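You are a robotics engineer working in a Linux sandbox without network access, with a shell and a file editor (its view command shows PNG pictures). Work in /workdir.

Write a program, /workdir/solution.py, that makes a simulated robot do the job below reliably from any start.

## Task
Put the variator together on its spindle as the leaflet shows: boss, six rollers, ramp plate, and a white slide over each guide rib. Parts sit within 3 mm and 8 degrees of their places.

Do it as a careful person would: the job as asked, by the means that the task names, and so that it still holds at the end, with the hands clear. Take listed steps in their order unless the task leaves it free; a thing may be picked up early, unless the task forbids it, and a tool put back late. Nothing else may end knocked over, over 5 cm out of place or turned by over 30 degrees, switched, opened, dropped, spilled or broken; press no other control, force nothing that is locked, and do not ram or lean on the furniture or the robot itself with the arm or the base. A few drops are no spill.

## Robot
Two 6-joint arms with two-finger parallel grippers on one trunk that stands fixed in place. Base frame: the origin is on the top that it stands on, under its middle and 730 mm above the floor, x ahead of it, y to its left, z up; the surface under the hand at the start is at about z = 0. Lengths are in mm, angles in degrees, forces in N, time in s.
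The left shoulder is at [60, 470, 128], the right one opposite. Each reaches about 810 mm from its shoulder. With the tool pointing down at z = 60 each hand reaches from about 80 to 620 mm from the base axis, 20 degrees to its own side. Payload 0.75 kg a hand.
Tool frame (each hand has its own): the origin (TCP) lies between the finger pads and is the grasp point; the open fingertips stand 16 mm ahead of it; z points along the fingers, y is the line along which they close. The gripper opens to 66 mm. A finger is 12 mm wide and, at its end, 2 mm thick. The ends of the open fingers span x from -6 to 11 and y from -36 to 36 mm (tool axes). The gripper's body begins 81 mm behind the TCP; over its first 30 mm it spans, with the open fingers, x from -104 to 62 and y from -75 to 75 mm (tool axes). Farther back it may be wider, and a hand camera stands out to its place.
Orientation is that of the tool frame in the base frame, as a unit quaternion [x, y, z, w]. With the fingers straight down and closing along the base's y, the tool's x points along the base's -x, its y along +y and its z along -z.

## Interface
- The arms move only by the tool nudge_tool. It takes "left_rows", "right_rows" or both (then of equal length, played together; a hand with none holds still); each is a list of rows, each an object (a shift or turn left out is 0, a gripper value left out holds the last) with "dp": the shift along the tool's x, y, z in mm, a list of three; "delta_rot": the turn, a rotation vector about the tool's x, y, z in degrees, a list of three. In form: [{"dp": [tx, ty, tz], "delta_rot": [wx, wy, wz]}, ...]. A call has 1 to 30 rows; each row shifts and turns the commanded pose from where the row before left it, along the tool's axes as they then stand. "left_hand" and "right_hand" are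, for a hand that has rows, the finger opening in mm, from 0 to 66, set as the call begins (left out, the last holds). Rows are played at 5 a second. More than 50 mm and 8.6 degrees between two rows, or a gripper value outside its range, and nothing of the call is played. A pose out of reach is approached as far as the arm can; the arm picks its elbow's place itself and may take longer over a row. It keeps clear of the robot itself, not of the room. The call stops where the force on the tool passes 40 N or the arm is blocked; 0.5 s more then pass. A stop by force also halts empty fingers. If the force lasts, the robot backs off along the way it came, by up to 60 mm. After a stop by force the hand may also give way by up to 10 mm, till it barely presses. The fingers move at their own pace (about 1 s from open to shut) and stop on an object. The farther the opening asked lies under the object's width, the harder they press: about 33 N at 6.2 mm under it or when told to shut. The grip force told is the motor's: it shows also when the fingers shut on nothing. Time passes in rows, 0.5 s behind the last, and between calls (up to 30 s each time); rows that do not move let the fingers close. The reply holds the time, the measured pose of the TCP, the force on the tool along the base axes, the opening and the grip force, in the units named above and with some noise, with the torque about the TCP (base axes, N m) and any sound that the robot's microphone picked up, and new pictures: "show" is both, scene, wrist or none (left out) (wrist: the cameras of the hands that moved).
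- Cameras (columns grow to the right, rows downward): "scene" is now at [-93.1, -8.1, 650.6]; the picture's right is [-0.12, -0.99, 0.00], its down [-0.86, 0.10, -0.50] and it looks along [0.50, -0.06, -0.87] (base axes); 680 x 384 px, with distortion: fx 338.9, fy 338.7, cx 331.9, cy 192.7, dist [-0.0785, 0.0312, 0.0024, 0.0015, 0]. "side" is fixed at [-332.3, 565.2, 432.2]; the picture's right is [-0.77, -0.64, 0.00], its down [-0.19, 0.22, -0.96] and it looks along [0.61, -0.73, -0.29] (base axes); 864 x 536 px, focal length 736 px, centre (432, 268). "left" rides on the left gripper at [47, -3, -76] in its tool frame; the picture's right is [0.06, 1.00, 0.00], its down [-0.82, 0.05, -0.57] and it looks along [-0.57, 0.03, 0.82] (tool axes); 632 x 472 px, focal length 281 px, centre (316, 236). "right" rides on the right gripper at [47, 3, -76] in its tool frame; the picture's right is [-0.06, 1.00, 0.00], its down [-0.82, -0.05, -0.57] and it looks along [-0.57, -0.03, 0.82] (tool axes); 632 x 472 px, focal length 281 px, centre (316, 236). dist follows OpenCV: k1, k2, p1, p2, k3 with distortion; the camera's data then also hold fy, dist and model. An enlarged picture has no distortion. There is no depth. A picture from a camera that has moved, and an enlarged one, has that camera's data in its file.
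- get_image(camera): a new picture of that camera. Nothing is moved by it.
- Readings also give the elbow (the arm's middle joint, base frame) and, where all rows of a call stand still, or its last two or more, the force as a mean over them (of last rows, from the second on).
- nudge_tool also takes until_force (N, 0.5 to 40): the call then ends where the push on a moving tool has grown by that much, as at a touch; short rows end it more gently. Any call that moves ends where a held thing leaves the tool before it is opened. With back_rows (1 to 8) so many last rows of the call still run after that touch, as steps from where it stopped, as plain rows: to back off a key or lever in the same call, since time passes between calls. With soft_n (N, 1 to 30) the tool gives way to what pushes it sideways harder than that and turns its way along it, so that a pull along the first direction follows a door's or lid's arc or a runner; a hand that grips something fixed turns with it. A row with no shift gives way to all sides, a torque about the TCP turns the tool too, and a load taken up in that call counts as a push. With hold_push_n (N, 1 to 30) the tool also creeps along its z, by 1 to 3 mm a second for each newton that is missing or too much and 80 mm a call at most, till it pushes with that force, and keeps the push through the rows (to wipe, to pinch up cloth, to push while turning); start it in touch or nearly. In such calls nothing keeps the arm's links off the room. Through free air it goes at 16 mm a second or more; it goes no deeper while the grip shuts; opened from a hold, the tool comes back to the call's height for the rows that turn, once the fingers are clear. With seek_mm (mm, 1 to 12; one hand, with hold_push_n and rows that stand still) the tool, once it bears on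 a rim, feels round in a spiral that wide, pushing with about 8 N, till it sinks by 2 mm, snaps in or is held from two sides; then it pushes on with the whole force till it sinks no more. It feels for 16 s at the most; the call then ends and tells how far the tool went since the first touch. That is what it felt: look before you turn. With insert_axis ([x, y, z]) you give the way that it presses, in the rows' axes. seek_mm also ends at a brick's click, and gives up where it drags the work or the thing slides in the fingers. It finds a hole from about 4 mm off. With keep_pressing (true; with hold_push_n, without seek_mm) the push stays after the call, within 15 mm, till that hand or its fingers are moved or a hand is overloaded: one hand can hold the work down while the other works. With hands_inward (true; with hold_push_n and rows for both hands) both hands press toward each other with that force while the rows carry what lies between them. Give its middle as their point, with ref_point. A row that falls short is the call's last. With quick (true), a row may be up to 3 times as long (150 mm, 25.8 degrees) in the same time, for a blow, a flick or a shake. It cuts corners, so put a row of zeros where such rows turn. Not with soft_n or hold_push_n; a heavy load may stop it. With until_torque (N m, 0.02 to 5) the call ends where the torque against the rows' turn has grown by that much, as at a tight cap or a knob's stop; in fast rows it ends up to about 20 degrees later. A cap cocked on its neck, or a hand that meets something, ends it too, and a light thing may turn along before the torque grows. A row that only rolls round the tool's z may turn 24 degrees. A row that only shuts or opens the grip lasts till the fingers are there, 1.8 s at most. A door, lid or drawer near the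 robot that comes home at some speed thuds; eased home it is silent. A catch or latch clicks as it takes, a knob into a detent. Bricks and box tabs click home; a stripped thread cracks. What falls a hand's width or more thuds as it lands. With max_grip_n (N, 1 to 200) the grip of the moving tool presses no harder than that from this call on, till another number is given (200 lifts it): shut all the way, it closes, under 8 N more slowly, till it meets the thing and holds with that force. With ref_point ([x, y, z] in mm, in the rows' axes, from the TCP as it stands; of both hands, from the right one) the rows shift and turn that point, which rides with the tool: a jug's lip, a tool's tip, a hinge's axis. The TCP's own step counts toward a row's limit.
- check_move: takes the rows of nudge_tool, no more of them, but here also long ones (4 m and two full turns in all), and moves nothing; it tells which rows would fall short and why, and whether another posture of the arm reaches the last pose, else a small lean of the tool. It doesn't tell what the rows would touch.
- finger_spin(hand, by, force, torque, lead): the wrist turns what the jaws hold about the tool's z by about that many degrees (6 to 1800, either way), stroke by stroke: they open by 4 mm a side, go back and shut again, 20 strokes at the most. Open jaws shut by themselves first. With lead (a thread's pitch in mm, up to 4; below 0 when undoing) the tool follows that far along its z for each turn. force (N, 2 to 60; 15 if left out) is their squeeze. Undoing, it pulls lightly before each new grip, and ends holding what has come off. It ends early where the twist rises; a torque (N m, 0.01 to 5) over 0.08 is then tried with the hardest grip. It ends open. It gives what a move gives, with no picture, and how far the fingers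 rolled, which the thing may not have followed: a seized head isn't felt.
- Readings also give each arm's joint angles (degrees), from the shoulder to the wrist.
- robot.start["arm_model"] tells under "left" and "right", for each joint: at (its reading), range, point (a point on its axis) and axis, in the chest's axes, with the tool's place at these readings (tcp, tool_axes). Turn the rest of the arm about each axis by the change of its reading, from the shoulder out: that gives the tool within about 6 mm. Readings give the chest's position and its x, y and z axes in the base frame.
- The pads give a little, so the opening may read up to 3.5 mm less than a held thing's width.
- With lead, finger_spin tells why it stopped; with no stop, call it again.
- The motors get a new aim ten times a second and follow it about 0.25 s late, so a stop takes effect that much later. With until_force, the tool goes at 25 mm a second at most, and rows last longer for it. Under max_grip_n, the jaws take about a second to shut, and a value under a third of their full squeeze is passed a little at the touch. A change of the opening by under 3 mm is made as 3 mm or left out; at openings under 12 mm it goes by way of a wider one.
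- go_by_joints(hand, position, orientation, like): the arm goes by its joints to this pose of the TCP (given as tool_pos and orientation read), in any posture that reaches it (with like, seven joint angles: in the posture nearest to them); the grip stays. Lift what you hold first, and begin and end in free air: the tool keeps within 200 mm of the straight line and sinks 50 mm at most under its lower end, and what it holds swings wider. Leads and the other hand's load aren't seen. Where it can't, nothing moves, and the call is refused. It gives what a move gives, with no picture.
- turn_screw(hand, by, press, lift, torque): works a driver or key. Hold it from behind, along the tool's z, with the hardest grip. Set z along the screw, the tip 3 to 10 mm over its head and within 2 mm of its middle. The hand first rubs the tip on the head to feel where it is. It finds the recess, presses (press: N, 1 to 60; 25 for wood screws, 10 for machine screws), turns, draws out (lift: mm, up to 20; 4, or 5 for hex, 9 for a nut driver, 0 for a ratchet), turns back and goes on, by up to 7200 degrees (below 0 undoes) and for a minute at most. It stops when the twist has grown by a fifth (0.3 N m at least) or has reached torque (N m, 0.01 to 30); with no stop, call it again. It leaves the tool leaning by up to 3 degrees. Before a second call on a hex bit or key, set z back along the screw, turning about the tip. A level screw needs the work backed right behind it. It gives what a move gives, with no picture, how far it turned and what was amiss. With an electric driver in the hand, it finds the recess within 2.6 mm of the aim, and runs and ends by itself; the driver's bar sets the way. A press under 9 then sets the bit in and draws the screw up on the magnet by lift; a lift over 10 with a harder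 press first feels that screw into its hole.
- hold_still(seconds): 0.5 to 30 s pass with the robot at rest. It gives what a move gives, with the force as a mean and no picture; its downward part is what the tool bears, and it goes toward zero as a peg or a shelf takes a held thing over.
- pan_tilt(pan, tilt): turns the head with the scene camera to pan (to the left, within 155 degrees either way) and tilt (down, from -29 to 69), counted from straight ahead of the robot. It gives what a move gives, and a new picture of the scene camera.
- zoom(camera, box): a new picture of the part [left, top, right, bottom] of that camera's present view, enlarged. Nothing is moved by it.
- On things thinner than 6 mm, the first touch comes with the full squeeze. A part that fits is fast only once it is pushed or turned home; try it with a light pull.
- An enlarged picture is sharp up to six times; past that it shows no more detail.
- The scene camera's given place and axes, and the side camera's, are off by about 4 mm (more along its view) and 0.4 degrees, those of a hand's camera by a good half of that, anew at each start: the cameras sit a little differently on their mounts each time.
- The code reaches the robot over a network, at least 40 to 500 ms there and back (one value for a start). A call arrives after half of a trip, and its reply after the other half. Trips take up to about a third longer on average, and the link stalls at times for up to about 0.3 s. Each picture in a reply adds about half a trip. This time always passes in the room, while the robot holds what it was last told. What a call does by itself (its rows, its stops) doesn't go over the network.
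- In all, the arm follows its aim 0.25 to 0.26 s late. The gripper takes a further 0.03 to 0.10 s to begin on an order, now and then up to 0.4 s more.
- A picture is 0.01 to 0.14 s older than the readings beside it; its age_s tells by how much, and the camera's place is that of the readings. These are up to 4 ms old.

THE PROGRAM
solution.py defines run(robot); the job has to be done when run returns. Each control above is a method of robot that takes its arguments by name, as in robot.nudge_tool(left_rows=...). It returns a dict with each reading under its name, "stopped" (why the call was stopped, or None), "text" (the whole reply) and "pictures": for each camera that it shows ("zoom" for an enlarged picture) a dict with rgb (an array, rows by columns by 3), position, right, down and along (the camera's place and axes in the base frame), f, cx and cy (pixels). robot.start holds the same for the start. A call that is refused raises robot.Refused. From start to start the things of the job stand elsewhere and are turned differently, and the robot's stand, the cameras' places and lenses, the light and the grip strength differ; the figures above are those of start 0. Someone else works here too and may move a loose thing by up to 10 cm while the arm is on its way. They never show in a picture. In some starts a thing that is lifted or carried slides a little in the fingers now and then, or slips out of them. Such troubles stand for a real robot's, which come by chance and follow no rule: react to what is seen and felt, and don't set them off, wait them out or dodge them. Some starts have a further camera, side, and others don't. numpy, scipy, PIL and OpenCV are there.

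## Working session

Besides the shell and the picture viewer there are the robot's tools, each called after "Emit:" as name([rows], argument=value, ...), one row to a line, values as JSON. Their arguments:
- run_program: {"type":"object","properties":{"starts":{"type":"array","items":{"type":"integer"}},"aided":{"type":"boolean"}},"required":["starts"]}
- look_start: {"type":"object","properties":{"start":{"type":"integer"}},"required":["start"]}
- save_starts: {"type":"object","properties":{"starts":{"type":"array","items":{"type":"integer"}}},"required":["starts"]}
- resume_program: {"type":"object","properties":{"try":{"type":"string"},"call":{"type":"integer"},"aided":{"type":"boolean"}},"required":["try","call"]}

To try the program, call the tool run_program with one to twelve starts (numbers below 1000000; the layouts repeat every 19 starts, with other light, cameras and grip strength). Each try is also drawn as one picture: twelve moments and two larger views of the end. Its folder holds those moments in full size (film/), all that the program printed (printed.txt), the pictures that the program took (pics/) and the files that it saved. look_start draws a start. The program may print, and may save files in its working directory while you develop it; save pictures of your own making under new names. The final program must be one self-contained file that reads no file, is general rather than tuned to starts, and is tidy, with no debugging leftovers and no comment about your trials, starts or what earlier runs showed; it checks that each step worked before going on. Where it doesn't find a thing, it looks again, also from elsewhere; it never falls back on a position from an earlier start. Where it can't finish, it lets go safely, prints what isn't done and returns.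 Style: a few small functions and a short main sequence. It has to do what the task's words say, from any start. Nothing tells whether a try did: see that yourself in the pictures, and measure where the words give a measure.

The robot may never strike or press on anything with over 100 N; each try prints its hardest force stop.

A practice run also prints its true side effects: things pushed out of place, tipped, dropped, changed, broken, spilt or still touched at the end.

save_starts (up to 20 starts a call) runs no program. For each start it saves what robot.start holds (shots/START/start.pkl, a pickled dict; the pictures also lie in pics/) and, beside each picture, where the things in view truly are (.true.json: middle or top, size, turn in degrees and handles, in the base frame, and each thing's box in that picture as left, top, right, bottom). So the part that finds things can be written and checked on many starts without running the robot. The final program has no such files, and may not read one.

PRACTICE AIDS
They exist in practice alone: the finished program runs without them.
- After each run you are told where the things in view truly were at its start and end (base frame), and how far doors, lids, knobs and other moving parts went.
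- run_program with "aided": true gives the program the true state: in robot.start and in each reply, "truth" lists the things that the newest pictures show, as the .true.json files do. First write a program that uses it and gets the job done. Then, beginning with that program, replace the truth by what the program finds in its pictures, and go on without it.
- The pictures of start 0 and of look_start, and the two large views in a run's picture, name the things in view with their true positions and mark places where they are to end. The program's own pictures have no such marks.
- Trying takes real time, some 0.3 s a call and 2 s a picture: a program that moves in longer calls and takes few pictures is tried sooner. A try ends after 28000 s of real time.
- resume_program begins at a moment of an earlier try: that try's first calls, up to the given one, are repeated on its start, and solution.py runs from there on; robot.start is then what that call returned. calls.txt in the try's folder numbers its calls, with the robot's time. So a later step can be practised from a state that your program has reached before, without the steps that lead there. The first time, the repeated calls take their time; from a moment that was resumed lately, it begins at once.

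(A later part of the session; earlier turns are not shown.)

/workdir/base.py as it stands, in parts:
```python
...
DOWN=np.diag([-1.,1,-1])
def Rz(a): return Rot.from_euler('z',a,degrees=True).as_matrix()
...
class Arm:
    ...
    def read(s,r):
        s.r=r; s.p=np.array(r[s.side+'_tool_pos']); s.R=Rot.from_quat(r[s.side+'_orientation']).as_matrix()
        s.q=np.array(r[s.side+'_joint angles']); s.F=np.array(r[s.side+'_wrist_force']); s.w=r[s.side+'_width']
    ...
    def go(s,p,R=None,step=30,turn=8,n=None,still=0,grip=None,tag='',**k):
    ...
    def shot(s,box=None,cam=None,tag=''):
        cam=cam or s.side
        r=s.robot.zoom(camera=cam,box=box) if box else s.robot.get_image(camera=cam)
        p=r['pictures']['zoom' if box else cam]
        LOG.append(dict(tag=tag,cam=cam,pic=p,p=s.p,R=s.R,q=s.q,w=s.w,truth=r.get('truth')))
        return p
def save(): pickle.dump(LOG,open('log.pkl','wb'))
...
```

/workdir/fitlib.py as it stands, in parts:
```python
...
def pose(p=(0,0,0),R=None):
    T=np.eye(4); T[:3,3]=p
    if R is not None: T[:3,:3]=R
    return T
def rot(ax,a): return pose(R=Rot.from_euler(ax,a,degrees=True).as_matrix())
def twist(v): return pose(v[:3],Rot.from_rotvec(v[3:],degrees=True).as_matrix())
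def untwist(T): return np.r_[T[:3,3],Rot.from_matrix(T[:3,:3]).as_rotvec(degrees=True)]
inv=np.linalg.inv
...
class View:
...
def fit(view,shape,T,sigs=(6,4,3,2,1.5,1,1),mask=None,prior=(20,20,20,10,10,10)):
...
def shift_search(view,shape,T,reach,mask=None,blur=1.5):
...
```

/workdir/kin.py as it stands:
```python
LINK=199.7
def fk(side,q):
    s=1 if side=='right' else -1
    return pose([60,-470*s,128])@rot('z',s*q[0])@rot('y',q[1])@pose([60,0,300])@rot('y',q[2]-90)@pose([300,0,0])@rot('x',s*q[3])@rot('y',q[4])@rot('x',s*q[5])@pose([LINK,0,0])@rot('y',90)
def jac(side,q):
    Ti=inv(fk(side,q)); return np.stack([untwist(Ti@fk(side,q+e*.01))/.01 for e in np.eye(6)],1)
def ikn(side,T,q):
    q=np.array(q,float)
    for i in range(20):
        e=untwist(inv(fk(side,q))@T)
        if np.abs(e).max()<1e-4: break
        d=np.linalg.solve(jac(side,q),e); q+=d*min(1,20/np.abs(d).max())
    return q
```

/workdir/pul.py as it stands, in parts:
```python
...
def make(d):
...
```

View /workdir/v/a.png

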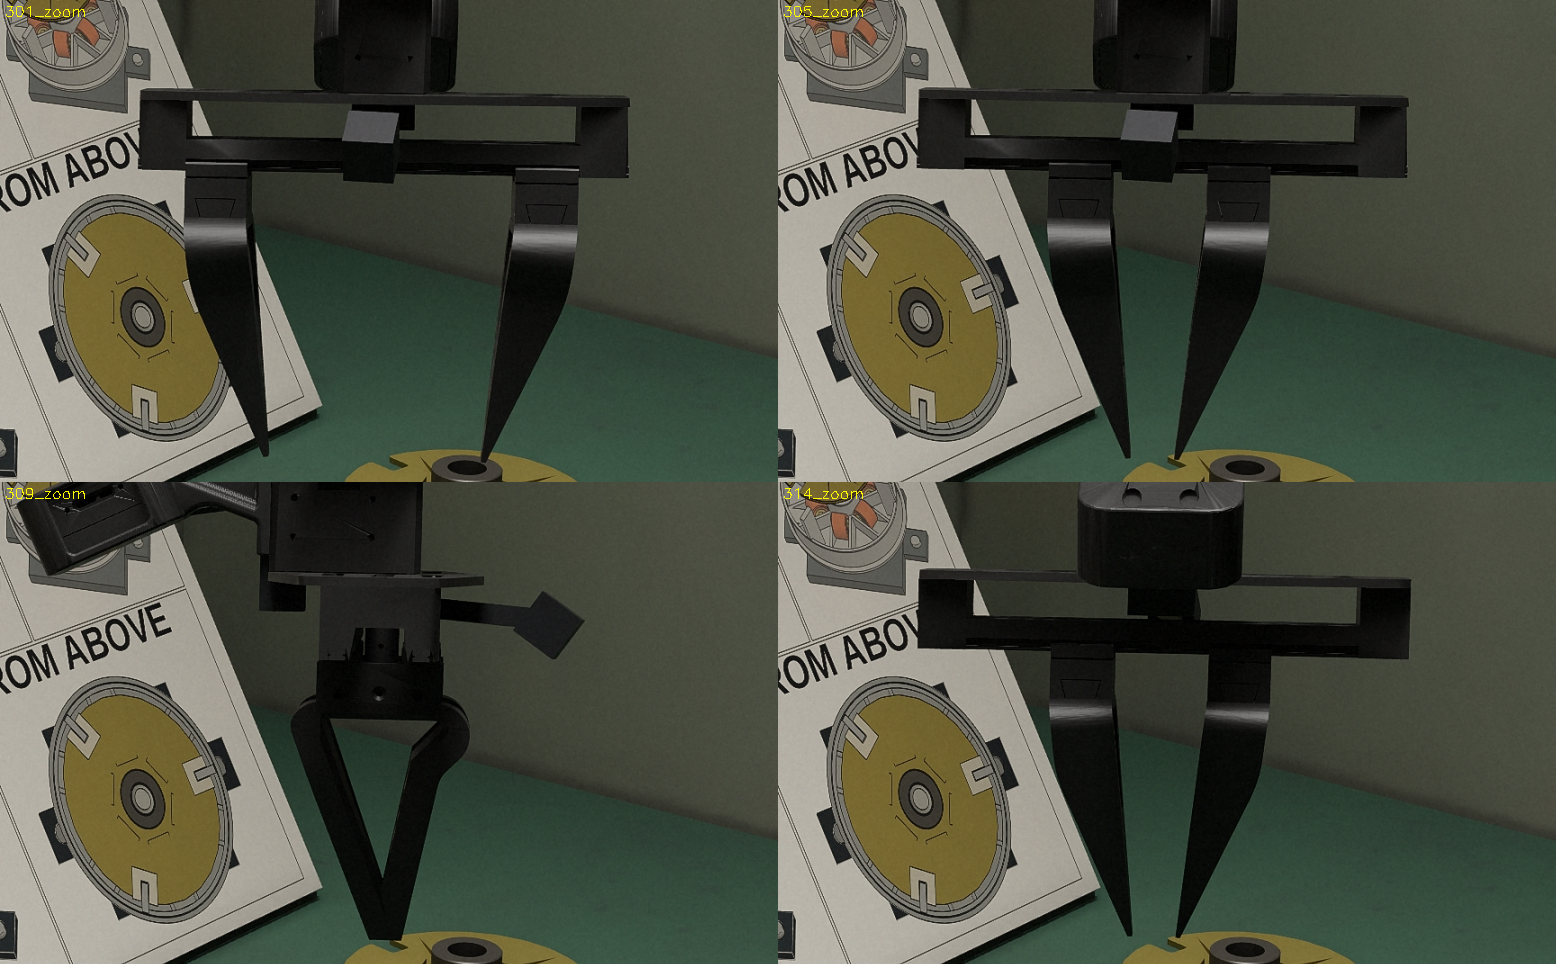

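```bash
cd /workdir
cat > exp.py <<'E'
def run(robot):
    A=Arm(robot,'right'); S=robot.start['pictures']
    def J(p,R,**k):
        r=robot.go_by_joints(hand='right',position=list(map(float,p)),orientation=Rot.from_matrix(R).as_quat().tolist(),**k)
        A.cp=np.array(p,float); A.cR=R; A.read(r)
    def Q(): return ikn('right',pose(A.p,A.R),np.delete(A.q,2))
    J([340,-100,170],Rz(20)@DOWN); A.go([340,-100,120])
    q0=ikn('right',pose(A.cp,A.cR),Q()); T0=fk('right',q0)
    def seq(qs,tag=None):
        rows=[]
        for q in qs:
            T=fk('right',q); rows+=A.rows(T[:3,3],T[:3,:3],step=45); A.cp=T[:3,3]; A.cR=T[:3,:3]
        A.read(robot.nudge_tool(right_rows=rows))
        if tag: print(tag,'dp',A.p-T0[:3,3],'dq',Q()-q0)
    off=np.array([-1,-4,-1.5,-1.5,2,-1.5])
    for i in range(6): seq([q0+off,q0+off,q0,q0],'rep')
    for i in range(10): q=q0+[.03*i,0,0,0,0,0]; seq([q+off,q+off,q,q],f'q1+{.03*i:.2f}')
    for i in range(8): q=q0+[0,0,.05*i,0,0,0]; seq([q+off,q+off,q,q],f'q3+{.05*i:.2f}')
    for i in range(5): seq([q0+off,q0+off]+[q0+off*t for t in np.linspace(.9,0,10)],'slow')
    amp=np.array([.6,2.2,1,1,1,1])
    for i in range(8):
        q=q0+[.03*i,0,0,0,0,0]; seq([q+amp*a*(-1)**k for k,a in enumerate(np.repeat(np.linspace(1.5,.2,12),1))]+[q],f'dither {.03*i:.2f}')
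    for j,amps in ((0,(.2,.25,.3,.35,.4,.5,.6,-.2,-.3,-.4,-.5,-.6)),(4,(.4,.5,.6,.7,.8,1,-.4,-.5,-.6,-.7,-.8,-1))):
        for a in amps: seq([q+np.eye(6)[j]*a,q],f'pulse{j} {a}')
    rec=[]
    seq([q0+off,q0+off,q0,q0])
    for j,a in ((0,1),(3,2),(4,2),(5,2)):
        for s in (1,-1):
            seq([q0+np.eye(6)[j]*a*s]*2+[q0]); A.shot([130,0,502,278],tag=f'back{j}{s}')
    for s in (1,-1):
        seq([q0+np.array([0,4,0,0,0,0])*s]*2+[q0]); A.shot([130,0,502,278],tag=f'back1{s}')
    save()
E
(cat base.py fitlib.py kin.py exp.py) > solution.py
```

```text
(no output)
```

Emit:
run_program(starts=[1])

```text
start 1: the program ran to its end; ended at 123 s after 84 calls; force stops 0; side effects: none; picture: runs/007_start1/film.png
truly, at the start (base frame, mm): variator boss middle [444.0, 33.0, 19.0], turned 123.0 degrees; ramp plate middle [429.0, -413.0, 7.0], turned -131.0 degrees; roller weight middle [321.0, -430.0, 9.0], turned 3.0 degrees; roller weight middle [205.0, -337.0, 17.0], turned 92.0 degrees; roller weight middle [259.0, -221.0, 17.0], turned 106.0 degrees; roller weight middle [398.0, -297.0, 7.0], turned -143.0 degrees; roller weight middle [437.0, -181.0, 9.0], turned -141.0 degrees; roller weight middle [272.0, -59.0, 9.0], turned -64.0 degrees; plate slide middle [181.0, -70.0, 8.0], turned -23.0 degrees; plate slide middle [231.0, -150.0, 8.0], turned 34.0 degrees; plate slide middle [438.0, -59.0, 8.0], turned -151.0 degrees; rocker carrier middle [395.0, 482.0, 21.0], turned -90.0 degrees; float bowl middle [282.0, 380.0, 22.0], turned -90.0 degrees; scrap tray middle [412.0, 320.0, 12.0], turned -90.0 degrees; lapped cylinder head middle [340.0, 666.0, 76.0], turned -90.0 degrees; roller holder middle [245.0, -285.0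, 5.0], turned -91.0 degrees
truly, at the end (base frame, mm): variator boss middle [444.0, 33.0, 19.0], turned 123.0 degrees; ramp plate middle [429.0, -413.0, 7.0], turned -131.0 degrees; roller weight middle [321.0, -430.0, 9.0], turned 3.0 degrees; roller weight middle [205.0, -337.0, 17.0], turned 92.0 degrees; roller weight middle [259.0, -221.0, 17.0], turned 106.0 degrees; roller weight middle [398.0, -297.0, 7.0], turned -143.0 degrees; roller weight middle [437.0, -181.0, 9.0], turned -141.0 degrees; roller weight middle [272.0, -59.0, 9.0], turned -64.0 degrees; plate slide middle [181.0, -70.0, 8.0], turned -23.0 degrees; plate slide middle [231.0, -150.0, 8.0], turned 34.0 degrees; plate slide middle [438.0, -59.0, 8.0], turned -151.0 degrees; new float middle [272.0, 85.0, 11.0], turned -90.0 degrees; roller holder middle [245.0, -285.0, 5.0], turned -91.0 degrees; rocker carrier middle [395.0, 482.0, 21.0], turned -90.0 degrees; float bowl middle [282.0, 380.0, 22.0], turned -90.0 degrees; cracked float middle [427.0, 180.0, 11.0], turned -90.0 degrees
[-0.31  0.3   0.35 -0.1  -0.25 -0.22]
slow dp [-0.1 -2.  -4.4] dq [-0.09  0.36  0.29 -0.11  0.07 -0.1 ]
slow dp [ 1.  -1.9 -3.2] dq [-0.16  0.4  -0.   -0.19  0.25 -0.16]
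dither 0.00 dp [ -0.8  -2.7 -11.3] dq [-0.13  1.16  0.39  0.01  0.16 -0.17]
dither 0.03 dp [ -3.7  -0.5 -10.5] dq [ 0.31  0.9   0.64  0.04 -0.16  0.16]
dither 0.06 dp [ -1.6  -0.9 -10.6] dq [ 0.11  1.14  0.27 -0.05  0.04 -0.02]
dither 0.09 dp [-1.2 -0.  -9.1] dq [ 0.14  1.15 -0.04 -0.05  0.18 -0.13]
dither 0.12 dp [ -2.5   0.6 -10.5] dq [ 0.31  1.15  0.23 -0.05 -0.09  0.04]
dither 0.15 dp [-1.2 -1.3 -8.1] dq [ 0.08  0.84  0.26 -0.13  0.11 -0.18]
dither 0.18 dp [-3.6 -0.3 -9. ] dq [ 0.35  0.81  0.48 -0.04  0.    0.08]
dither 0.21 dp [-2.6 -1.2 -8. ] dq [ 0.18  0.63  0.57 -0.04 -0.07  0.02]
pulse0 0.2 dp [-3.5 -0.6 -8.1] dq [ 0.32  0.63  0.6  -0.04 -0.09  0.16]
pulse0 0.25 dp [-3.8 -0.4 -8.2] dq [ 0.33  0.68  0.53  0.04  0.01 -0.19]
pulse0 0.3 dp [-3.8 -0.3 -8.1] dq [ 0.3   0.64  0.57  0.12 -0.08 -0.23]
pulse0 0.35 dp [-3.8 -0.3 -8.1] dq [ 0.3   0.64  0.57  0.12 -0.08 -0.12]
pulse0 0.4 dp [-3.8 -0.3 -8.1] dq [ 0.3   0.64  0.57  0.12 -0.08 -0.12]
pulse0 0.5 dp [-4.7  0.5 -8.1] dq [ 0.45  0.66  0.54  0.13 -0.06 -0.2 ]
pulse0 0.6 dp [-4.4  0.3 -8. ] dq [ 0.4   0.66  0.52  0.13 -0.05 -0.13]
pulse0 -0.2 dp [-2.8 -1.  -8. ] dq [ 0.15  0.65  0.55  0.12 -0.05 -0.38]
pulse0 -0.3 dp [-2.8 -0.9 -8. ] dq [ 0.16  0.66  0.52  0.12 -0.05 -0.37]
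pulse0 -0.4 dp [-2.3 -0.7 -7.9] dq [ 0.19  0.63  0.55 -0.04 -0.21 -0.08]
pulse0 -0.5 dp [-2.  -0.9 -7.9] dq [ 0.11  0.69  0.45  0.04 -0.09 -0.18]
pulse0 -0.6 dp [-2. -1. -8.] dq [ 0.11  0.68  0.49  0.04 -0.12 -0.19]
pulse4 0.4 dp [-3.6 -1.1 -7.8] dq [ 0.29  0.63  0.53 -0.05  0.13  0.02]
pulse4 0.5 dp [-3.9 -0.8 -7.8] dq [ 0.35  0.65  0.51 -0.04  0.14  0.07]
pulse4 0.6 dp [-3.8 -0.7 -7.7] dq [ 0.34  0.67  0.46 -0.04  0.17  0.07]
pulse4 0.7 dp [-3.3 -0.6 -7.6] dq [ 0.3   0.63  0.5  -0.04  0.01  0.03]
pulse4 0.8 dp [-3.9 -0.7 -7.5] dq [ 0.35  0.65  0.45 -0.04  0.2   0.08]
pulse4 1 dp [-3.7 -1.2 -7.5] dq [ 0.33  0.65  0.45 -0.13  0.28  0.08]
pulse4 -0.4 dp [-2.7  0.6 -7.8] dq [ 0.32  0.67  0.46 -0.03 -0.32  0.05]
pulse4 -0.5 dp [-2.7  0.6 -7.8] dq [ 0.32  0.67  0.46 -0.03 -0.32  0.05]
pulse4 -0.6 dp [-2.9  0.7 -7.8] dq [ 0.32  0.72  0.38  0.05 -0.21  0.02]
pulse4 -0.7 dp [-2.8  0.6 -7.9] dq [ 0.3   0.72  0.4   0.05 -0.23  0.01]
pulse4 -0.8 dp [-2.9 -0.6 -7.5] dq [ 0.3   0.72  0.33 -0.13  0.16  0.04]
pulse4 -1 dp [-2.1  0.6 -7.6] dq [ 0.26  0.73  0.32 -0.03 -0.25 -0.01]
```

```bash
cd /workdir; d=$(ls -d runs/*|tail -1); cat $d/printed.txt | head -45 | sed 's/  */ /g'; cat > t1.py <<E
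from pul import *
import pickle
exec(open('kin.py').read())
V,Ts,d=pickle.load(open('pul2.pkl','rb')); sh=make(d)
T=None
for l in pickle.load(open('$d/log.pkl','rb')):
    v=View(l['pic'])
    if T is None:
        T,s=shift_search(v,sh,inv(v.T)@pose([328,-116,0])@twist([0,0,0,3.4,3.2,0])@rot('z',30.4),60); T,q=fit(v,sh,T); W=v.T@T
    T,q=fit(v,sh,inv(v.T)@W,sigs=(4,3,2,1.5,1,1))
    print(l['tag'],round(q,2),untwist(v.T@T),l['p'],untwist(inv(pose(l['p'],l['R']))@v.T))
E
python3 t1.py
```

```text
 right t 2.5 cmd [ 340. -100. 120.] err [-1.5 -0.1 -3.1] rot [-0.42 0.39 0.04] F [-0.8 1.6 1.6] w 66.0 
rep dp [-1.4 -3.6 -4.7] dq [-0.13 -0.3 1.4 -0.01 -0.77 -0.16]
rep dp [-0.2 -3.2 -2.8] dq [-0.21 0.04 0.49 -0.03 0.12 -0.24]
rep dp [ 0.4 -1. -3.7] dq [-0.11 0.38 0.12 -0.02 -0.02 -0.25]
rep dp [ 0.2 -0.5 -4.2] dq [ 0.02 0.34 0.28 -0.18 -0.3 0.02]
rep dp [-0.6 -1.1 -4.7] dq [-0.05 0.24 0.54 0.07 -0.37 -0.23]
rep dp [-0. -1.8 -5. ] dq [-0.13 0.16 0.73 -0.01 -0.56 -0.27]
q1+0.00 dp [-0.1 -2.8 -3.9] dq [-0.15 0.1 0.6 -0.11 -0.14 -0.3 ]
q1+0.03 dp [-1.1 -0.6 -2.2] dq [ 0.14 0.2 0.12 -0.18 0.16 0.01]
q1+0.06 dp [-0.8 -2.4 -0.9] dq [-0.03 -0.22 0.52 -0.18 0.02 -0.16]
q1+0.09 dp [-0. -0.6 -3.5] dq [-0.03 0.61 -0.28 -0.03 0.48 -0.19]
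q1+0.12 dp [1.2 0.9 0.6] dq [-0.04 0.6 -1.06 -0.02 0.95 -0.19]
q1+0.15 dp [-0.3 -0.2 -3.1] dq [-0.01 0.35 0.06 0.07 0. -0.31]
q1+0.18 dp [-2.6 1.6 -1.6] dq [ 0.42 0.4 -0.32 -0.1 0.48 0.04]
q1+0.21 dp [-4.2 2. -1.4] dq [ 0.61 0.27 -0.15 -0.1 0.44 0.12]
q1+0.24 dp [-4.7 0.5 -3.4] dq [ 0.58 0. 0.67 -0.18 -0.19 0.11]
q1+0.27 dp [-2.7 -0.1 -4.4] dq [ 0.37 0.24 0.49 -0.27 -0.16 0.04]
q3+0.00 dp [-1.2 -0.5 -3.4] dq [ 0.13 0.31 0.17 -0.1 0.08 -0.13]
q3+0.05 dp [-0.5 -1.8 -3.3] dq [-0.01 0.13 0.44 -0.19 -0.09 -0.25]
q3+0.10 dp [-4.4 -0.8 -3.3] dq [ 0.35 -0.11 0.83 0.06 -0.14 0.17]
q3+0.15 dp [-1.3 -0.8 -4.7] dq [ 0.11 0.31 0.43 -0.1 -0.18 -0.03]
q3+0.20 dp [ 1.3 -1. -3.7] dq [-0.12 0.71 -0.4 -0.2 0.49 -0.25]
q3+0.25 dp [-1.3 -3.2 -5. ] dq [-0.13 0.29 0.53 0.04 0.24 -0.3 ]
q3+0.30 dp [-2. -3.4 -5.1] dq [-0.04 0.01 0.99 -0.03 -0.19 -0.2 ]
q3+0.35 dp [-1.7 -3.1 -5.7] dq [-0.02 0.06 1.02 -0.11 -0.36 -0.16]
slow dp [ 0.6 -2.2 -5.5] dq [-0.21 0.52 0.25 -0.03 0.04 -0.37]
slow dp [ 0.5 -1.4 -3.7] dq [-0. 0.43 0.04 -0.36 0.16 0.04]
slow dp [ 1.8 -2.4 -4.2] dq [-0.31 0.3 0.35 -0.1 -0.25 -0.22]
slow dp [-0.1 -2. -4.4] dq [-0.09 0.36 0.29 -0.11 0.07 -0.1 ]
slow dp [ 1. -1.9 -3.2] dq [-0.16 0.4 -0. -0.19 0.25 -0.16]
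dither 0.00 dp [ -0.8 -2.7 -11.3] dq [-0.13 1.16 0.39 0.01 0.16 -0.17]
dither 0.03 dp [ -3.7 -0.5 -10.5] dq [ 0.31 0.9 0.64 0.04 -0.16 0.16]
dither 0.06 dp [ -1.6 -0.9 -10.6] dq [ 0.11 1.14 0.27 -0.05 0.04 -0.02]
dither 0.09 dp [-1.2 -0. -9.1] dq [ 0.14 1.15 -0.04 -0.05 0.18 -0.13]
dither 0.12 dp [ -2.5 0.6 -10.5] dq [ 0.31 1.15 0.23 -0.05 -0.09 0.04]
dither 0.15 dp [-1.2 -1.3 -8.1] dq [ 0.08 0.84 0.26 -0.13 0.11 -0.18]
dither 0.18 dp [-3.6 -0.3 -9. ] dq [ 0.35 0.81 0.48 -0.04 0. 0.08]
dither 0.21 dp [-2.6 -1.2 -8. ] dq [ 0.18 0.63 0.57 -0.04 -0.07 0.02]
pulse0 0.2 dp [-3.5 -0.6 -8.1] dq [ 0.32 0.63 0.6 -0.04 -0.09 0.16]
pulse0 0.25 dp [-3.8 -0.4 -8.2] dq [ 0.33 0.68 0.53 0.04 0.01 -0.19]
pulse0 0.3 dp [-3.8 -0.3 -8.1] dq [ 0.3 0.64 0.57 0.12 -0.08 -0.23]
pulse0 0.35 dp [-3.8 -0.3 -8.1] dq [ 0.3 0.64 0.57 0.12 -0.08 -0.12]
pulse0 0.4 dp [-3.8 -0.3 -8.1] dq [ 0.3 0.64 0.57 0.12 -0.08 -0.12]
pulse0 0.5 dp [-4.7 0.5 -8.1] dq [ 0.45 0.66 0.54 0.13 -0.06 -0.2 ]
pulse0 0.6 dp [-4.4 0.3 -8. ] dq [ 0.4 0.66 0.52 0.13 -0.05 -0.13]
back01 0.73 [ 332.28 -120.57    0.54    3.36    3.26   30.2 ] [ 336.3 -101.7  115.1] [ 47.87   1.91 -75.17 -26.78 -28.49  90.23]
back0-1 0.73 [ 332.18 -120.3     0.75    3.4     3.22   30.21] [ 337.8 -102.3  113.3] [ 48.12   2.2  -75.28 -26.8  -28.52  90.29]
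back31 0.72 [ 332.19 -120.5     0.84    3.4     3.24   30.19] [ 337.3 -100.8  113.3] [ 48.07   2.2  -75.32 -26.78 -28.53  90.18]
back3-1 0.72 [ 332.37 -120.5     0.86    3.39    3.3    30.19] [ 338.  -101.6  112.8] [ 47.63   2.18 -75.55 -26.77 -28.45  90.2 ]
back41 0.72 [ 332.3  -120.42    0.73    3.39    3.24   30.21] [ 336.8 -101.7  112.8] [ 47.95   2.16 -75.38 -26.85 -28.52  90.21]
back4-1 0.72 [ 332.43 -120.75    0.75    3.37    3.31   30.17] [338.8 -99.6 112.7] [ 48.     2.03 -75.38 -26.75 -28.43  90.28]
back51 0.73 [ 332.33 -120.55    0.74    3.37    3.28   30.32] [338.5 -99.7 112.5] [ 48.22   2.13 -75.38 -26.79 -28.46  90.12]
back5-1 0.72 [ 332.47 -120.63    0.7     3.4     3.23   30.16] [ 338.3 -100.   112.4] [ 48.2    2.01 -75.28 -26.89 -28.52  90.2 ]
back11 0.7 [ 333.19 -121.12    1.22    3.42    3.24   30.06] [ 337.5 -101.   100.5] [ 47.94   2.04 -75.56 -26.82 -28.49  90.3 ]
back1-1 0.73 [ 332.06 -120.5     0.17    3.34    3.27   30.22] [ 337.6 -101.   116.5] [ 47.99   2.   -74.99 -26.69 -28.43  90.16]
```

```bash
cd /workdir
python3 - <<E
import pickle,numpy as np
np.set_printoptions(precision=2,suppress=True,linewidth=250)
rec=pickle.load(open('runs/006_start1/rec.pkl','rb'))
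for j in (0,5):
    r=rec[44*j:44*j+44]
    print('stepping joint',j+1)
    for k in range(3): print('  F',k,' '.join(f'{x[4][k]:.1f}' for x in r))
    for k in range(3): print('  p',k,' '.join(f'{x[3][k]-r[0][3][k]:.1f}' for x in r))
E
cat > exp.py <<'E'
def run(robot):
    A=Arm(robot,'right'); S=robot.start['pictures']
    def J(p,R,**k):
        r=robot.go_by_joints(hand='right',position=list(map(float,p)),orientation=Rot.from_matrix(R).as_quat().tolist(),**k)
        A.cp=np.array(p,float); A.cR=R; A.read(r)
    J([340,-100,170],Rz(53)@DOWN); A.go([340,-100,120])
    R=Rz(53)
    rec={}
    def step(tag,d,n=1,**k):
        p=A.cp+R@np.array(d,float); r=robot.nudge_tool(right_rows=A.rows(p,A.cR,n=n)+[{'dp':[0,0,0]}]*0,**k); A.cp=p; A.read(r); 
        rec.setdefault(tag,[]).append(np.r_[R.T@A.cp,R.T@A.p,R.T@A.F,r['time']])
    for i in range(15): step('zero',[0,0,0])
    for i in range(30): step('t.05',[0,.05,0])
    for i in range(30): step('t.2',[0,.2,0])
    for i in range(30): step('t-.2',[0,-.2,0])
    for i in range(30): step('r.2',[.2,0,0])
    for i in range(30): step('r-.2',[-.2,0,0])
    for i in range(20): step('z-1',[0,0,-1])
    step('up',[0,0,60],2); step('up',[0,0,-30])
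    for i in range(12): step('z-3',[0,0,-3])
    step('up',[0,0,60],2); step('up',[0,0,-30])
    for i in range(12): step('z-3uf',[0,0,-3],n=3,until_force=10)
    pickle.dump(rec,open('rec.pkl','wb'))
E
(cat base.py fitlib.py kin.py exp.py) > solution.py
```

```text
stepping joint 1
  F 0 1.0 -0.1 0.2 -1.4 -0.2 -0.8 -1.3 -2.6 -3.0 -2.7 -3.3 -1.6 -1.1 0.4 0.8 0.0 -1.8 -3.0 -1.9 -2.2 -2.3 -3.5 -1.7 1.4 -0.7 0.3 -0.6 0.4 -0.3 -0.3 -0.6 0.6 -0.6 1.6 2.2 0.7 2.0 1.3 2.3 1.6 -0.3 -1.3 -0.6 -1.0
  F 1 1.1 -0.4 -1.0 -2.3 -0.5 -1.5 -0.8 -5.2 -2.5 -4.4 -4.6 -3.7 -1.8 0.6 1.1 0.7 -1.2 -3.9 -1.4 -3.1 -3.1 -3.1 -0.2 0.6 0.1 -0.4 -1.0 -0.5 0.7 -1.2 -0.7 0.9 0.2 2.7 2.8 2.0 1.3 1.6 1.8 3.0 -0.9 0.0 -0.1 -2.4
  F 2 1.8 1.3 1.4 0.9 0.6 1.0 0.6 -0.2 0.3 -1.1 -1.4 -0.7 1.0 0.8 1.2 -0.2 -0.2 -1.3 -0.6 0.9 -0.4 -1.3 -0.3 1.1 1.2 0.8 1.3 1.1 -0.7 1.3 0.3 1.6 0.6 1.2 1.3 0.2 0.8 0.2 1.0 1.2 -0.7 -0.5 -1.1 -0.9
  p 0 0.0 -0.1 -0.3 -1.1 -1.4 -3.0 -3.1 -4.3 -5.4 -5.5 -6.6 -6.7 -7.6 -7.8 -7.8 -7.8 -7.8 -8.0 -7.5 -6.5 -5.7 -4.9 -3.7 -2.7 -2.5 -1.5 -1.4 -0.5 0.2 1.5 1.5 2.2 3.0 3.8 4.2 4.8 4.8 4.8 3.9 3.7 3.4 2.6 2.6 2.4
  p 1 0.0 -0.1 0.0 0.3 0.5 1.9 1.9 2.3 2.8 2.9 3.9 4.1 4.8 5.1 5.1 5.2 5.1 4.8 4.3 3.7 3.0 2.5 1.6 0.6 0.5 -0.3 -0.3 -0.6 -1.4 -2.2 -2.3 -2.9 -2.9 -2.8 -3.2 -3.5 -3.6 -3.6 -4.0 -3.9 -3.7 -2.7 -2.7 -2.6
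  p 2 0.0 -0.2 -0.3 -0.9 -1.0 -1.2 -1.3 -1.2 -1.3 -1.4 -1.8 -1.8 -1.8 -1.9 -2.0 -2.1 -2.2 -2.2 -2.2 -2.2 -2.1 -2.3 -2.4 -2.5 -2.6 -2.5 -2.6 -2.4 -2.8 -2.6 -2.6 -3.0 -3.1 -3.7 -3.8 -4.1 -4.1 -4.2 -4.6 -4.7 -4.7 -4.9 -4.9 -4.8
stepping joint 6
  F 0 -0.9 1.4 1.8 1.0 -0.6 -0.8 1.3 -0.4 0.1 -0.2 0.9 -0.3 -1.9 0.1 1.0 0.6 -0.7 -1.6 -1.0 0.2 0.6 -0.6 -2.6 -2.2 0.1 2.0 0.0 -0.4 1.1 -0.5 0.4 0.0 1.4 -1.5 1.3 1.3 1.4 -1.5 -2.4 1.8 0.6 1.7 0.2 -0.8
  F 1 -0.6 2.4 2.4 1.6 -1.8 -0.9 2.1 -1.1 -0.1 -1.0 0.3 -0.7 -2.7 0.8 -0.1 0.1 -0.8 -0.7 -1.2 0.0 0.5 -1.3 -1.7 -1.3 1.4 2.0 0.2 0.0 2.1 -0.1 -0.3 -0.6 3.0 -1.4 0.9 1.1 2.1 -3.2 -4.2 1.6 2.3 1.0 -0.1 -1.2
  F 2 -1.2 1.4 0.2 0.9 -0.6 -0.9 0.9 -0.7 -0.9 0.3 0.2 -0.9 -1.4 0.1 -0.2 0.2 -1.8 -0.6 -0.8 0.2 0.3 -0.5 -0.8 -0.9 0.3 0.6 -0.4 0.0 1.0 -0.4 0.7 0.8 1.2 -1.6 -0.1 0.0 1.1 -1.6 -1.8 0.8 0.7 1.5 -0.3 0.7
  p 0 0.0 0.3 0.3 0.3 0.0 0.0 0.3 0.0 0.0 0.0 0.2 0.0 -0.1 0.2 0.2 0.2 0.0 0.1 0.1 0.4 0.4 0.2 -0.1 0.0 0.3 0.5 0.2 0.2 1.0 0.7 0.5 0.5 0.3 -0.2 0.1 0.1 0.1 0.1 0.1 0.4 0.5 0.5 0.2 0.4
  p 1 0.0 -0.2 -0.2 -0.3 -0.1 -0.1 -0.3 -0.1 -0.1 -0.2 -0.4 -0.2 -0.3 -0.5 -0.5 -0.5 -0.3 -0.3 -0.3 -0.5 -0.5 -0.3 -0.3 -0.3 -0.5 -0.3 -0.2 -0.2 -0.1 0.1 0.2 0.2 -0.3 -0.5 -0.7 -0.7 -0.8 -0.7 -0.3 -0.4 -0.4 -0.4 -0.3 -0.4
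  p 2 0.0 0.0 -0.1 -0.1 -0.1 -0.1 0.0 -0.1 0.0 0.0 0.0 0.0 0.1 0.1 0.1 0.1 0.1 0.1 0.1 0.2 0.2 0.2 0.2 0.3 0.4 0.3 0.3 0.2 0.4 0.4 0.3 0.3 -0.9 -0.9 -0.8 -0.8 -0.8 -0.8 0.4 0.5 0.4 0.4 0.4 0.4
```

Emit:
run_program(starts=[1])

```text
start 1: the program ran to its end; ended at 174 s after 215 calls; force stops 0; side effects: none; picture: runs/008_start1/film.png
truly, at the start (base frame, mm): variator boss middle [444.0, 33.0, 19.0], turned 123.0 degrees; ramp plate middle [429.0, -413.0, 7.0], turned -131.0 degrees; roller weight middle [321.0, -430.0, 9.0], turned 3.0 degrees; roller weight middle [205.0, -337.0, 17.0], turned 92.0 degrees; roller weight middle [259.0, -221.0, 17.0], turned 106.0 degrees; roller weight middle [398.0, -297.0, 7.0], turned -143.0 degrees; roller weight middle [437.0, -181.0, 9.0], turned -141.0 degrees; roller weight middle [272.0, -59.0, 9.0], turned -64.0 degrees; plate slide middle [181.0, -70.0, 8.0], turned -23.0 degrees; plate slide middle [231.0, -150.0, 8.0], turned 34.0 degrees; plate slide middle [438.0, -59.0, 8.0], turned -151.0 degrees; rocker carrier middle [395.0, 482.0, 21.0], turned -90.0 degrees; float bowl middle [282.0, 380.0, 22.0], turned -90.0 degrees; scrap tray middle [412.0, 320.0, 12.0], turned -90.0 degrees; lapped cylinder head middle [340.0, 666.0, 76.0], turned -90.0 degrees; roller holder middle [245.0, -285.0, 5.0], turned -91.0 degrees
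truly, at the end (base frame, mm): variator boss middle [444.0, 33.0, 19.0], turned 123.0 degrees; ramp plate middle [429.0, -413.0, 7.0], turned -131.0 degrees; roller weight middle [321.0, -430.0, 9.0], turned 3.0 degrees; roller weight middle [205.0, -337.0, 17.0], turned 92.0 degrees; roller weight middle [259.0, -221.0, 17.0], turned 106.0 degrees; roller weight middle [398.0, -297.0, 7.0], turned -143.0 degrees; roller weight middle [437.0, -181.0, 9.0], turned -141.0 degrees; roller weight middle [272.0, -59.0, 9.0], turned -64.0 degrees; plate slide middle [181.0, -70.0, 8.0], turned -23.0 degrees; plate slide middle [231.0, -150.0, 8.0], turned 34.0 degrees; plate slide middle [438.0, -59.0, 8.0], turned -151.0 degrees; new float middle [272.0, 85.0, 11.0], turned -90.0 degrees; roller holder middle [245.0, -285.0, 5.0], turned -91.0 degrees; rocker carrier middle [395.0, 482.0, 21.0], turned -90.0 degrees; float bowl middle [282.0, 380.0, 22.0], turned -90.0 degrees; cracked float middle [427.0, 180.0, 11.0], turned -90.0 degrees
 right t 2.5 cmd [ 340. -100.  120.] err [-1.6 -0.2 -3.5] rot [-0.56  0.62  0.08] F [-0.8  1.6  1.6] w 66.0
```

```bash
cd /workdir; d=$(ls -d runs/*|tail -1); python3 - <<E
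import pickle,numpy as np
rec=pickle.load(open('$d/rec.pkl','rb'))
for k,v in rec.items():
    v=np.array(v); print(k,'lag0',(v[0,:3]-v[0,3:6]).round(1))
    if k=='up': continue
    for j,n in enumerate('rtz'): print('   ',n,' '.join(f'{x:.1f}' for x in v[:,3+j]-v[0,3+j]))
    if k in('zero','t.05','t.2'):
        for j,n in enumerate('rt'): print('   F'+n,' '.join(f'{x:.1f}' for x in v[:,6+j]))
E
```

```text
zero lag0 [ 1.2 -1.2  4.3]
    r 0.0 -0.1 -0.1 -0.3 -0.4 -0.4 -0.5 -0.6 -0.7 -0.7 -0.7 -0.7 -0.7 -0.8 -0.8
    t 0.0 0.0 0.0 0.1 0.1 0.1 -0.0 -0.1 -0.1 -0.1 -0.2 -0.3 -0.3 -0.3 -0.3
    z 0.0 -0.2 -0.4 -0.3 -0.4 -0.6 -0.8 -1.2 -1.4 -1.5 -1.6 -1.5 -1.6 -1.7 -1.8
   Fr 1.0 0.5 -0.1 -0.3 0.4 0.2 -0.6 0.3 0.2 -0.0 -0.0 -0.4 -1.2 -0.1 -0.8
   Ft 0.5 -0.3 -0.2 0.0 0.8 0.0 -0.1 0.1 -0.3 0.7 0.4 -0.0 0.5 0.7 -0.1
t.05 lag0 [ 1.9 -0.8  6.2]
    r 0.0 -0.1 -0.0 -0.0 -0.1 -0.1 -0.1 -0.1 -0.1 -0.2 -0.1 -0.1 -0.1 -0.1 -0.1 -0.2 -0.2 -0.2 -0.2 -0.2 -0.2 -0.2 -0.2 -0.2 -0.2 -0.2 -0.2 -0.2 -0.2 -0.2
    t 0.0 -0.1 -0.1 -0.1 -0.2 -0.2 -0.2 -0.2 -0.2 -0.3 -0.3 -0.3 -0.3 -0.3 -0.3 -0.4 -0.4 -0.4 -0.1 -0.1 -0.1 -0.1 -0.1 -0.2 -0.2 -0.2 -0.2 -0.3 -0.3 -0.3
    z 0.0 -0.1 -0.5 -0.6 -0.7 -0.8 -0.9 -0.9 -1.0 -1.2 -1.3 -1.3 -1.4 -1.5 -1.5 -1.6 -1.6 -1.7 -1.6 -1.6 -1.7 -1.7 -1.8 -1.8 -1.8 -1.9 -1.9 -2.0 -2.0 -2.0
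   Fr -0.7 -0.1 -0.6 -0.9 -1.2 -1.0 -0.2 -0.2 -0.8 -0.5 -1.0 -0.4 -1.7 -0.7 -1.1 -0.4 -0.6 -0.9 -1.3 -1.4 -0.9 -1.1 -0.8 0.2 -0.3 -1.4 0.3 -1.3 -0.6 -0.1
   Ft -0.2 0.4 -0.6 -1.3 0.1 0.5 0.2 0.2 -1.1 1.1 0.1 -0.2 0.1 0.5 -0.2 0.3 0.3 -0.4 -0.3 -0.0 0.3 0.6 1.0 0.6 -0.1 -0.5 -0.6 0.1 -0.2 0.0
t.2 lag0 [2.1 1.1 8.3]
    r 0.0 0.0 -0.1 -0.2 -0.1 -0.1 0.0 0.0 0.1 0.1 0.1 0.1 0.1 0.2 0.1 0.1 0.1 0.1 -0.1 -0.1 -0.0 0.0 -0.0 0.1 0.1 0.2 0.2 0.2 0.2 0.2
    t 0.0 0.0 -0.1 -0.1 -0.1 -0.1 0.0 0.0 0.6 0.6 0.6 0.6 0.6 0.6 1.2 1.2 1.2 1.2 1.6 2.1 2.5 2.6 2.7 3.5 3.5 4.1 4.1 4.3 4.3 4.3
    z 0.0 0.0 -0.1 -0.1 -0.1 0.0 0.0 0.1 0.1 0.1 0.1 0.1 0.1 0.2 0.2 0.2 0.2 0.2 0.0 0.1 0.1 0.1 0.1 0.2 0.2 0.2 0.1 0.0 0.0 0.0
   Fr -0.7 -1.1 -0.8 -0.4 -2.9 -2.7 -3.3 -4.1 -1.9 -1.8 -1.6 -0.2 -1.8 -1.1 -2.4 -1.3 -0.8 -0.8 -2.3 -0.2 -1.1 -0.8 -0.7 -0.4 -1.7 -1.4 -0.1 -1.0 -0.9 -1.5
   Ft 0.1 0.4 -0.5 0.1 0.2 -0.0 -0.3 -0.4 -0.0 -0.3 -0.3 0.6 -0.7 -0.6 0.5 0.6 -0.1 0.4 -0.6 0.3 0.3 -0.6 -0.3 0.1 -0.3 0.2 0.2 -0.0 -0.4 -0.4
t-.2 lag0 [1.9 2.5 8.3]
    r 0.0 0.0 0.0 -0.1 -0.1 -0.1 -0.1 -0.1 -0.1 -0.1 -0.1 -0.1 0.0 0.1 0.1 0.1 0.1 0.0 -0.0 0.0 0.0 -0.1 -0.0 -0.1 -0.1 0.1 0.1 0.1 -0.2 -0.2
    t 0.0 0.0 0.0 0.1 0.1 0.1 0.1 0.1 0.1 0.1 0.1 0.1 0.0 0.1 -0.5 -0.5 -0.6 -1.2 -1.3 -1.9 -1.9 -1.7 -2.3 -2.3 -2.3 -2.7 -2.7 -2.7 -3.4 -3.4
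    z 0.0 0.0 0.0 -0.1 -0.1 -0.1 -0.1 -0.2 -0.2 -0.2 -0.2 -0.2 -0.2 -0.1 -0.1 -0.2 -0.2 -0.1 -0.1 -0.1 -0.1 0.0 0.0 0.0 0.0 -0.1 -0.2 -0.2 0.0 0.0
r.2 lag0 [2.3 0.1 8.4]
    r 0.0 0.0 0.0 -0.0 -0.0 0.0 0.1 0.3 0.5 1.2 1.2 1.4 1.5 1.5 1.6 1.6 1.7 2.6 2.7 2.9 2.9 3.7 3.8 3.9 4.5 4.6 4.7 4.7 5.1 5.2
    t 0.0 0.0 0.0 -0.1 -0.1 -0.2 -0.2 -0.3 -0.3 -0.2 -0.3 -0.3 -0.3 -0.4 -0.4 -0.5 -0.5 -0.5 -0.5 -0.5 -0.6 -0.6 -0.5 -0.6 -0.5 -0.6 -0.6 -0.6 -0.6 -0.6
    z 0.0 0.0 0.0 0.0 0.0 0.0 0.0 0.3 0.4 0.8 0.9 0.9 1.0 1.0 1.0 1.0 1.1 1.5 1.5 1.5 1.6 1.3 1.4 1.4 1.6 1.6 1.7 1.7 2.0 2.0
r-.2 lag0 [2.7 0.7 6.4]
    r 0.0 0.4 0.5 0.5 0.5 0.5 0.5 0.4 0.3 -0.0 -0.2 -0.9 -1.0 -1.1 -1.1 -1.2 -1.2 -1.3 -1.3 -2.6 -2.6 -3.1 -3.1 -3.2 -3.3 -3.4 -3.9 -4.1 -4.1 -4.2
    t 0.0 -0.2 -0.1 -0.2 -0.2 -0.2 -0.3 -0.2 -0.3 -0.1 -0.2 -0.1 -0.1 -0.1 -0.1 -0.1 -0.1 -0.1 -0.1 -0.2 -0.2 -0.2 -0.2 -0.3 -0.2 -0.3 -0.3 -0.3 -0.3 -0.4
    z 0.0 0.0 0.0 -0.1 -0.1 -0.2 -0.3 -0.4 -0.5 -0.5 -0.7 -1.7 -1.7 -1.8 -1.9 -1.9 -2.0 -2.1 -2.1 -3.7 -3.7 -4.2 -4.2 -4.2 -4.3 -4.3 -5.1 -5.3 -5.3 -5.3
z-1 lag0 [ 1.9  1.  12. ]
    r 0.0 -0.2 -0.5 -0.3 -0.3 0.2 0.4 0.6 0.3 0.1 0.6 0.4 0.6 1.1 0.9 0.5 0.2 0.1 0.2 0.4
    t 0.0 -0.1 0.1 -0.1 -0.1 -0.1 0.0 -0.1 0.1 0.2 0.2 -0.1 -0.0 -0.1 0.0 -0.2 -0.1 -0.0 0.0 -0.2
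    z 0.0 -1.1 -1.8 -2.6 -2.6 -2.6 -2.6 -3.1 -4.5 -5.1 -5.1 -5.8 -5.9 -6.1 -7.6 -8.4 -9.5 -10.7 -10.8 -11.3
up lag0 [ 2.8  1.7 19.9]
z-3 lag0 [2.8 1.5 7.5]
    r 0.0 0.5 0.7 1.2 1.9 0.9 1.6 1.5 1.8 1.7 1.7 2.5
    t 0.0 0.3 0.0 0.1 0.1 0.0 0.1 0.3 0.1 0.3 0.3 0.4
    z 0.0 -1.9 -3.0 -4.4 -7.2 -10.4 -13.0 -15.9 -18.7 -21.9 -24.4 -27.2
z-3uf lag0 [1.4 1.  6.3]
    r 0.0 -0.9 -0.2 -0.2 -0.2 -0.4 -0.1 0.1 0.3 0.5 0.4 -0.4
    t 0.0 -0.2 -0.1 -0.1 0.1 0.1 -0.1 -0.2 0.2 0.1 0.1 0.1
    z 0.0 -3.1 -4.5 -6.0 -8.0 -11.6 -14.1 -17.4 -20.5 -22.9 -25.5 -29.3
```

```bash
cd /workdir
mkdir -p src; cat > src/a_geometry.py <<'E'
"""Assemble the variator: boss, six rollers, ramp plate, three slides.

Every pose is a 4 x 4 matrix in mm.  Parts are measured by fitting edge models to
enlarged pictures, and the hand is steered by what its own camera sees.
"""
import itertools
from collections import namedtuple

import cv2
import numpy as np
from numpy.linalg import inv, norm
from scipy.optimize import least_squares
from scipy.spatial import ConvexHull
from scipy.spatial.transform import Rotation


class Trouble(Exception):
    """A step did not work; the scene has to be looked at afresh."""


# ---------------------------------------------------------------- geometry

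def pose(position=(0, 0, 0), axes=np.eye(3)):
    T = np.eye(4)
    T[:3, :3], T[:3, 3] = axes, position
    return T


def shift(x=0.0, y=0.0, z=0.0):
    return pose((x, y, z))


def turn(axis, degrees):
    i, j = {'x': (1, 2), 'y': (2, 0), 'z': (0, 1)}[axis]
    T = np.eye(4)
    T[i, i] = T[j, j] = np.cos(np.radians(degrees))
    T[j, i] = np.sin(np.radians(degrees))
    T[i, j] = -T[j, i]
    return T


def twist(v):
    """The pose made of a shift v[:3] and a rotation vector v[3:] in degrees."""
    return pose(v[:3], cv2.Rodrigues(np.radians(np.asarray(v[3:], float)))[0])


def untwist(T):
    return np.r_[T[:3, 3], Rotation.from_matrix(T[:3, :3]).as_rotvec(degrees=True)]


def apply(T, points):
    return np.asarray(points) @ T[:3, :3].T + T[:3, 3]


def gap(T, goal):
    """Shift and rotation vector, along the base axes, that lead from T to goal."""
    return np.r_[goal[:3, 3] - T[:3, 3], untwist(goal @ inv(T))[3:]]


def moved(T, v):
    """T shifted, and turned about its own origin, along the base axes."""
    return pose(T[:3, 3] + v[:3], twist(v)[:3, :3] @ T[:3, :3])


def heading(v):
    return np.degrees(np.arctan2(v[1], v[0]))


def wrap(angle, period=360):
    return (angle + period / 2) % period - period / 2


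def tool_pose(position, yaw, lean=0):
    """Fingers down, closing level, their tips leaning by `lean` toward `yaw`."""
    return pose(position) @ turn('z', yaw) @ turn('y', 180 - lean)


# -------------------------------------------------------------- kinematics

SIGN = {'right': 1, 'left': -1}
UPPER_ARM, FOREARM, WRIST_TO_TCP = (60, 0, 300), 300.0, 199.7
JOINT_LOW = np.array([-120, -60, 26, -100, 12, -168])
JOINT_HIGH = np.array([120, 66, 165, 100, 120, 168])


def shoulder(side):
    return np.array([60, -470 * SIGN[side], 128.0])


def forward(side, q):
    s = SIGN[side]
    return (pose(shoulder(side)) @ turn('z', s * q[0]) @ turn('y', q[1]) @ pose(UPPER_ARM)
            @ turn('y', q[2] - 90) @ shift(FOREARM) @ turn('x', s * q[3]) @ turn('y', q[4])
            @ turn('x', s * q[5]) @ shift(WRIST_TO_TCP) @ turn('y', 90))


def inverse(side, T):
    """Joint angles for a tool pose, elbow up; beyond reach the arm comes out stretched."""
    s, upper = SIGN[side], norm(UPPER_ARM)
    wrist = T[:3, 3] - WRIST_TO_TCP * T[:3, 2] - shoulder(side)
    reach, rise = norm(wrist), heading([norm(wrist[:2]), wrist[2]])
    cosines = [(a * a + reach ** 2 - b * b) / (2 * a * reach)
               for a, b in ((upper, FOREARM), (FOREARM, upper))]
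    above, below = np.degrees(np.arccos(np.clip(cosines, -1, 1)))
    lift = heading(UPPER_ARM[::2]) - rise - above
    R = turn('y', rise - below) @ turn('z', -heading(wrist)) @ T @ turn('y', -90)
    return np.array([s * heading(wrist), lift, 90 - lift - rise + below,
                     s * heading([-R[2, 0], R[1, 0]]), heading([R[0, 0], norm(R[1:3, 0])]),
                     s * heading([R[0, 2], R[0, 1]])])
E
cat > exp.py <<'E'
import pickle
def run(robot):
    for side in ('left','right'):
        T=tool_pose([280,-390*SIGN[side],270],0); q=inverse(side,T)
        r=robot.go_by_joints(hand=side,position=T[:3,3].tolist(),orientation=Rotation.from_matrix(T[:3,:3]).as_quat().tolist(),like=np.insert(q,2,0).tolist())
    r=robot.pan_tilt(pan=-8,tilt=60); p=r['pictures']['scene']
    P=np.array([[x,y,0] for x in (0,540) for y in (-470,230)])-p['position']
    uv=np.c_[P@p['right'],P@p['down']]/(P@p['along'])[:,None]*p['f']+[p['cx'],p['cy']]
    box=np.r_[uv.min(0),uv.max(0)].clip(0,[680,384,680,384])
    z=robot.zoom(camera='scene',box=[int(b) for b in box])
    pickle.dump(dict(full=p,pic=z['pictures']['zoom'],truth=r['truth']),open('over.pkl','wb'))
E
cat src/a_geometry.py exp.py > solution.py; python3 - <<'E'
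exec(open('src/a_geometry.py').read())
for side in SIGN:
    q=np.array([40,10,80,20,70,-130.]); print(inverse(side,forward(side,q)))
print(forward('left',[62.44,30.97,41.79,0.02,108.25,62.12]).round(3), tool_pose([0,0,0],0,30).round(2))
E
```

```text
[  40.   10.   80.   20.   70. -130.]
[  40.   10.   80.   20.   70. -130.]
[[-1.00000e+00  6.00000e-03 -8.00000e-03  2.86109e+02]
 [ 6.00000e-03  1.00000e+00  1.50000e-02  3.66130e+01]
 [ 9.00000e-03  1.50000e-02 -1.00000e+00  2.43599e+02]
 [ 0.00000e+00  0.00000e+00  0.00000e+00  1.00000e+00]] [[-0.87  0.    0.5   0.  ]
 [ 0.    1.    0.    0.  ]
 [-0.5   0.   -0.87  0.  ]
 [ 0.    0.    0.    1.  ]]
```

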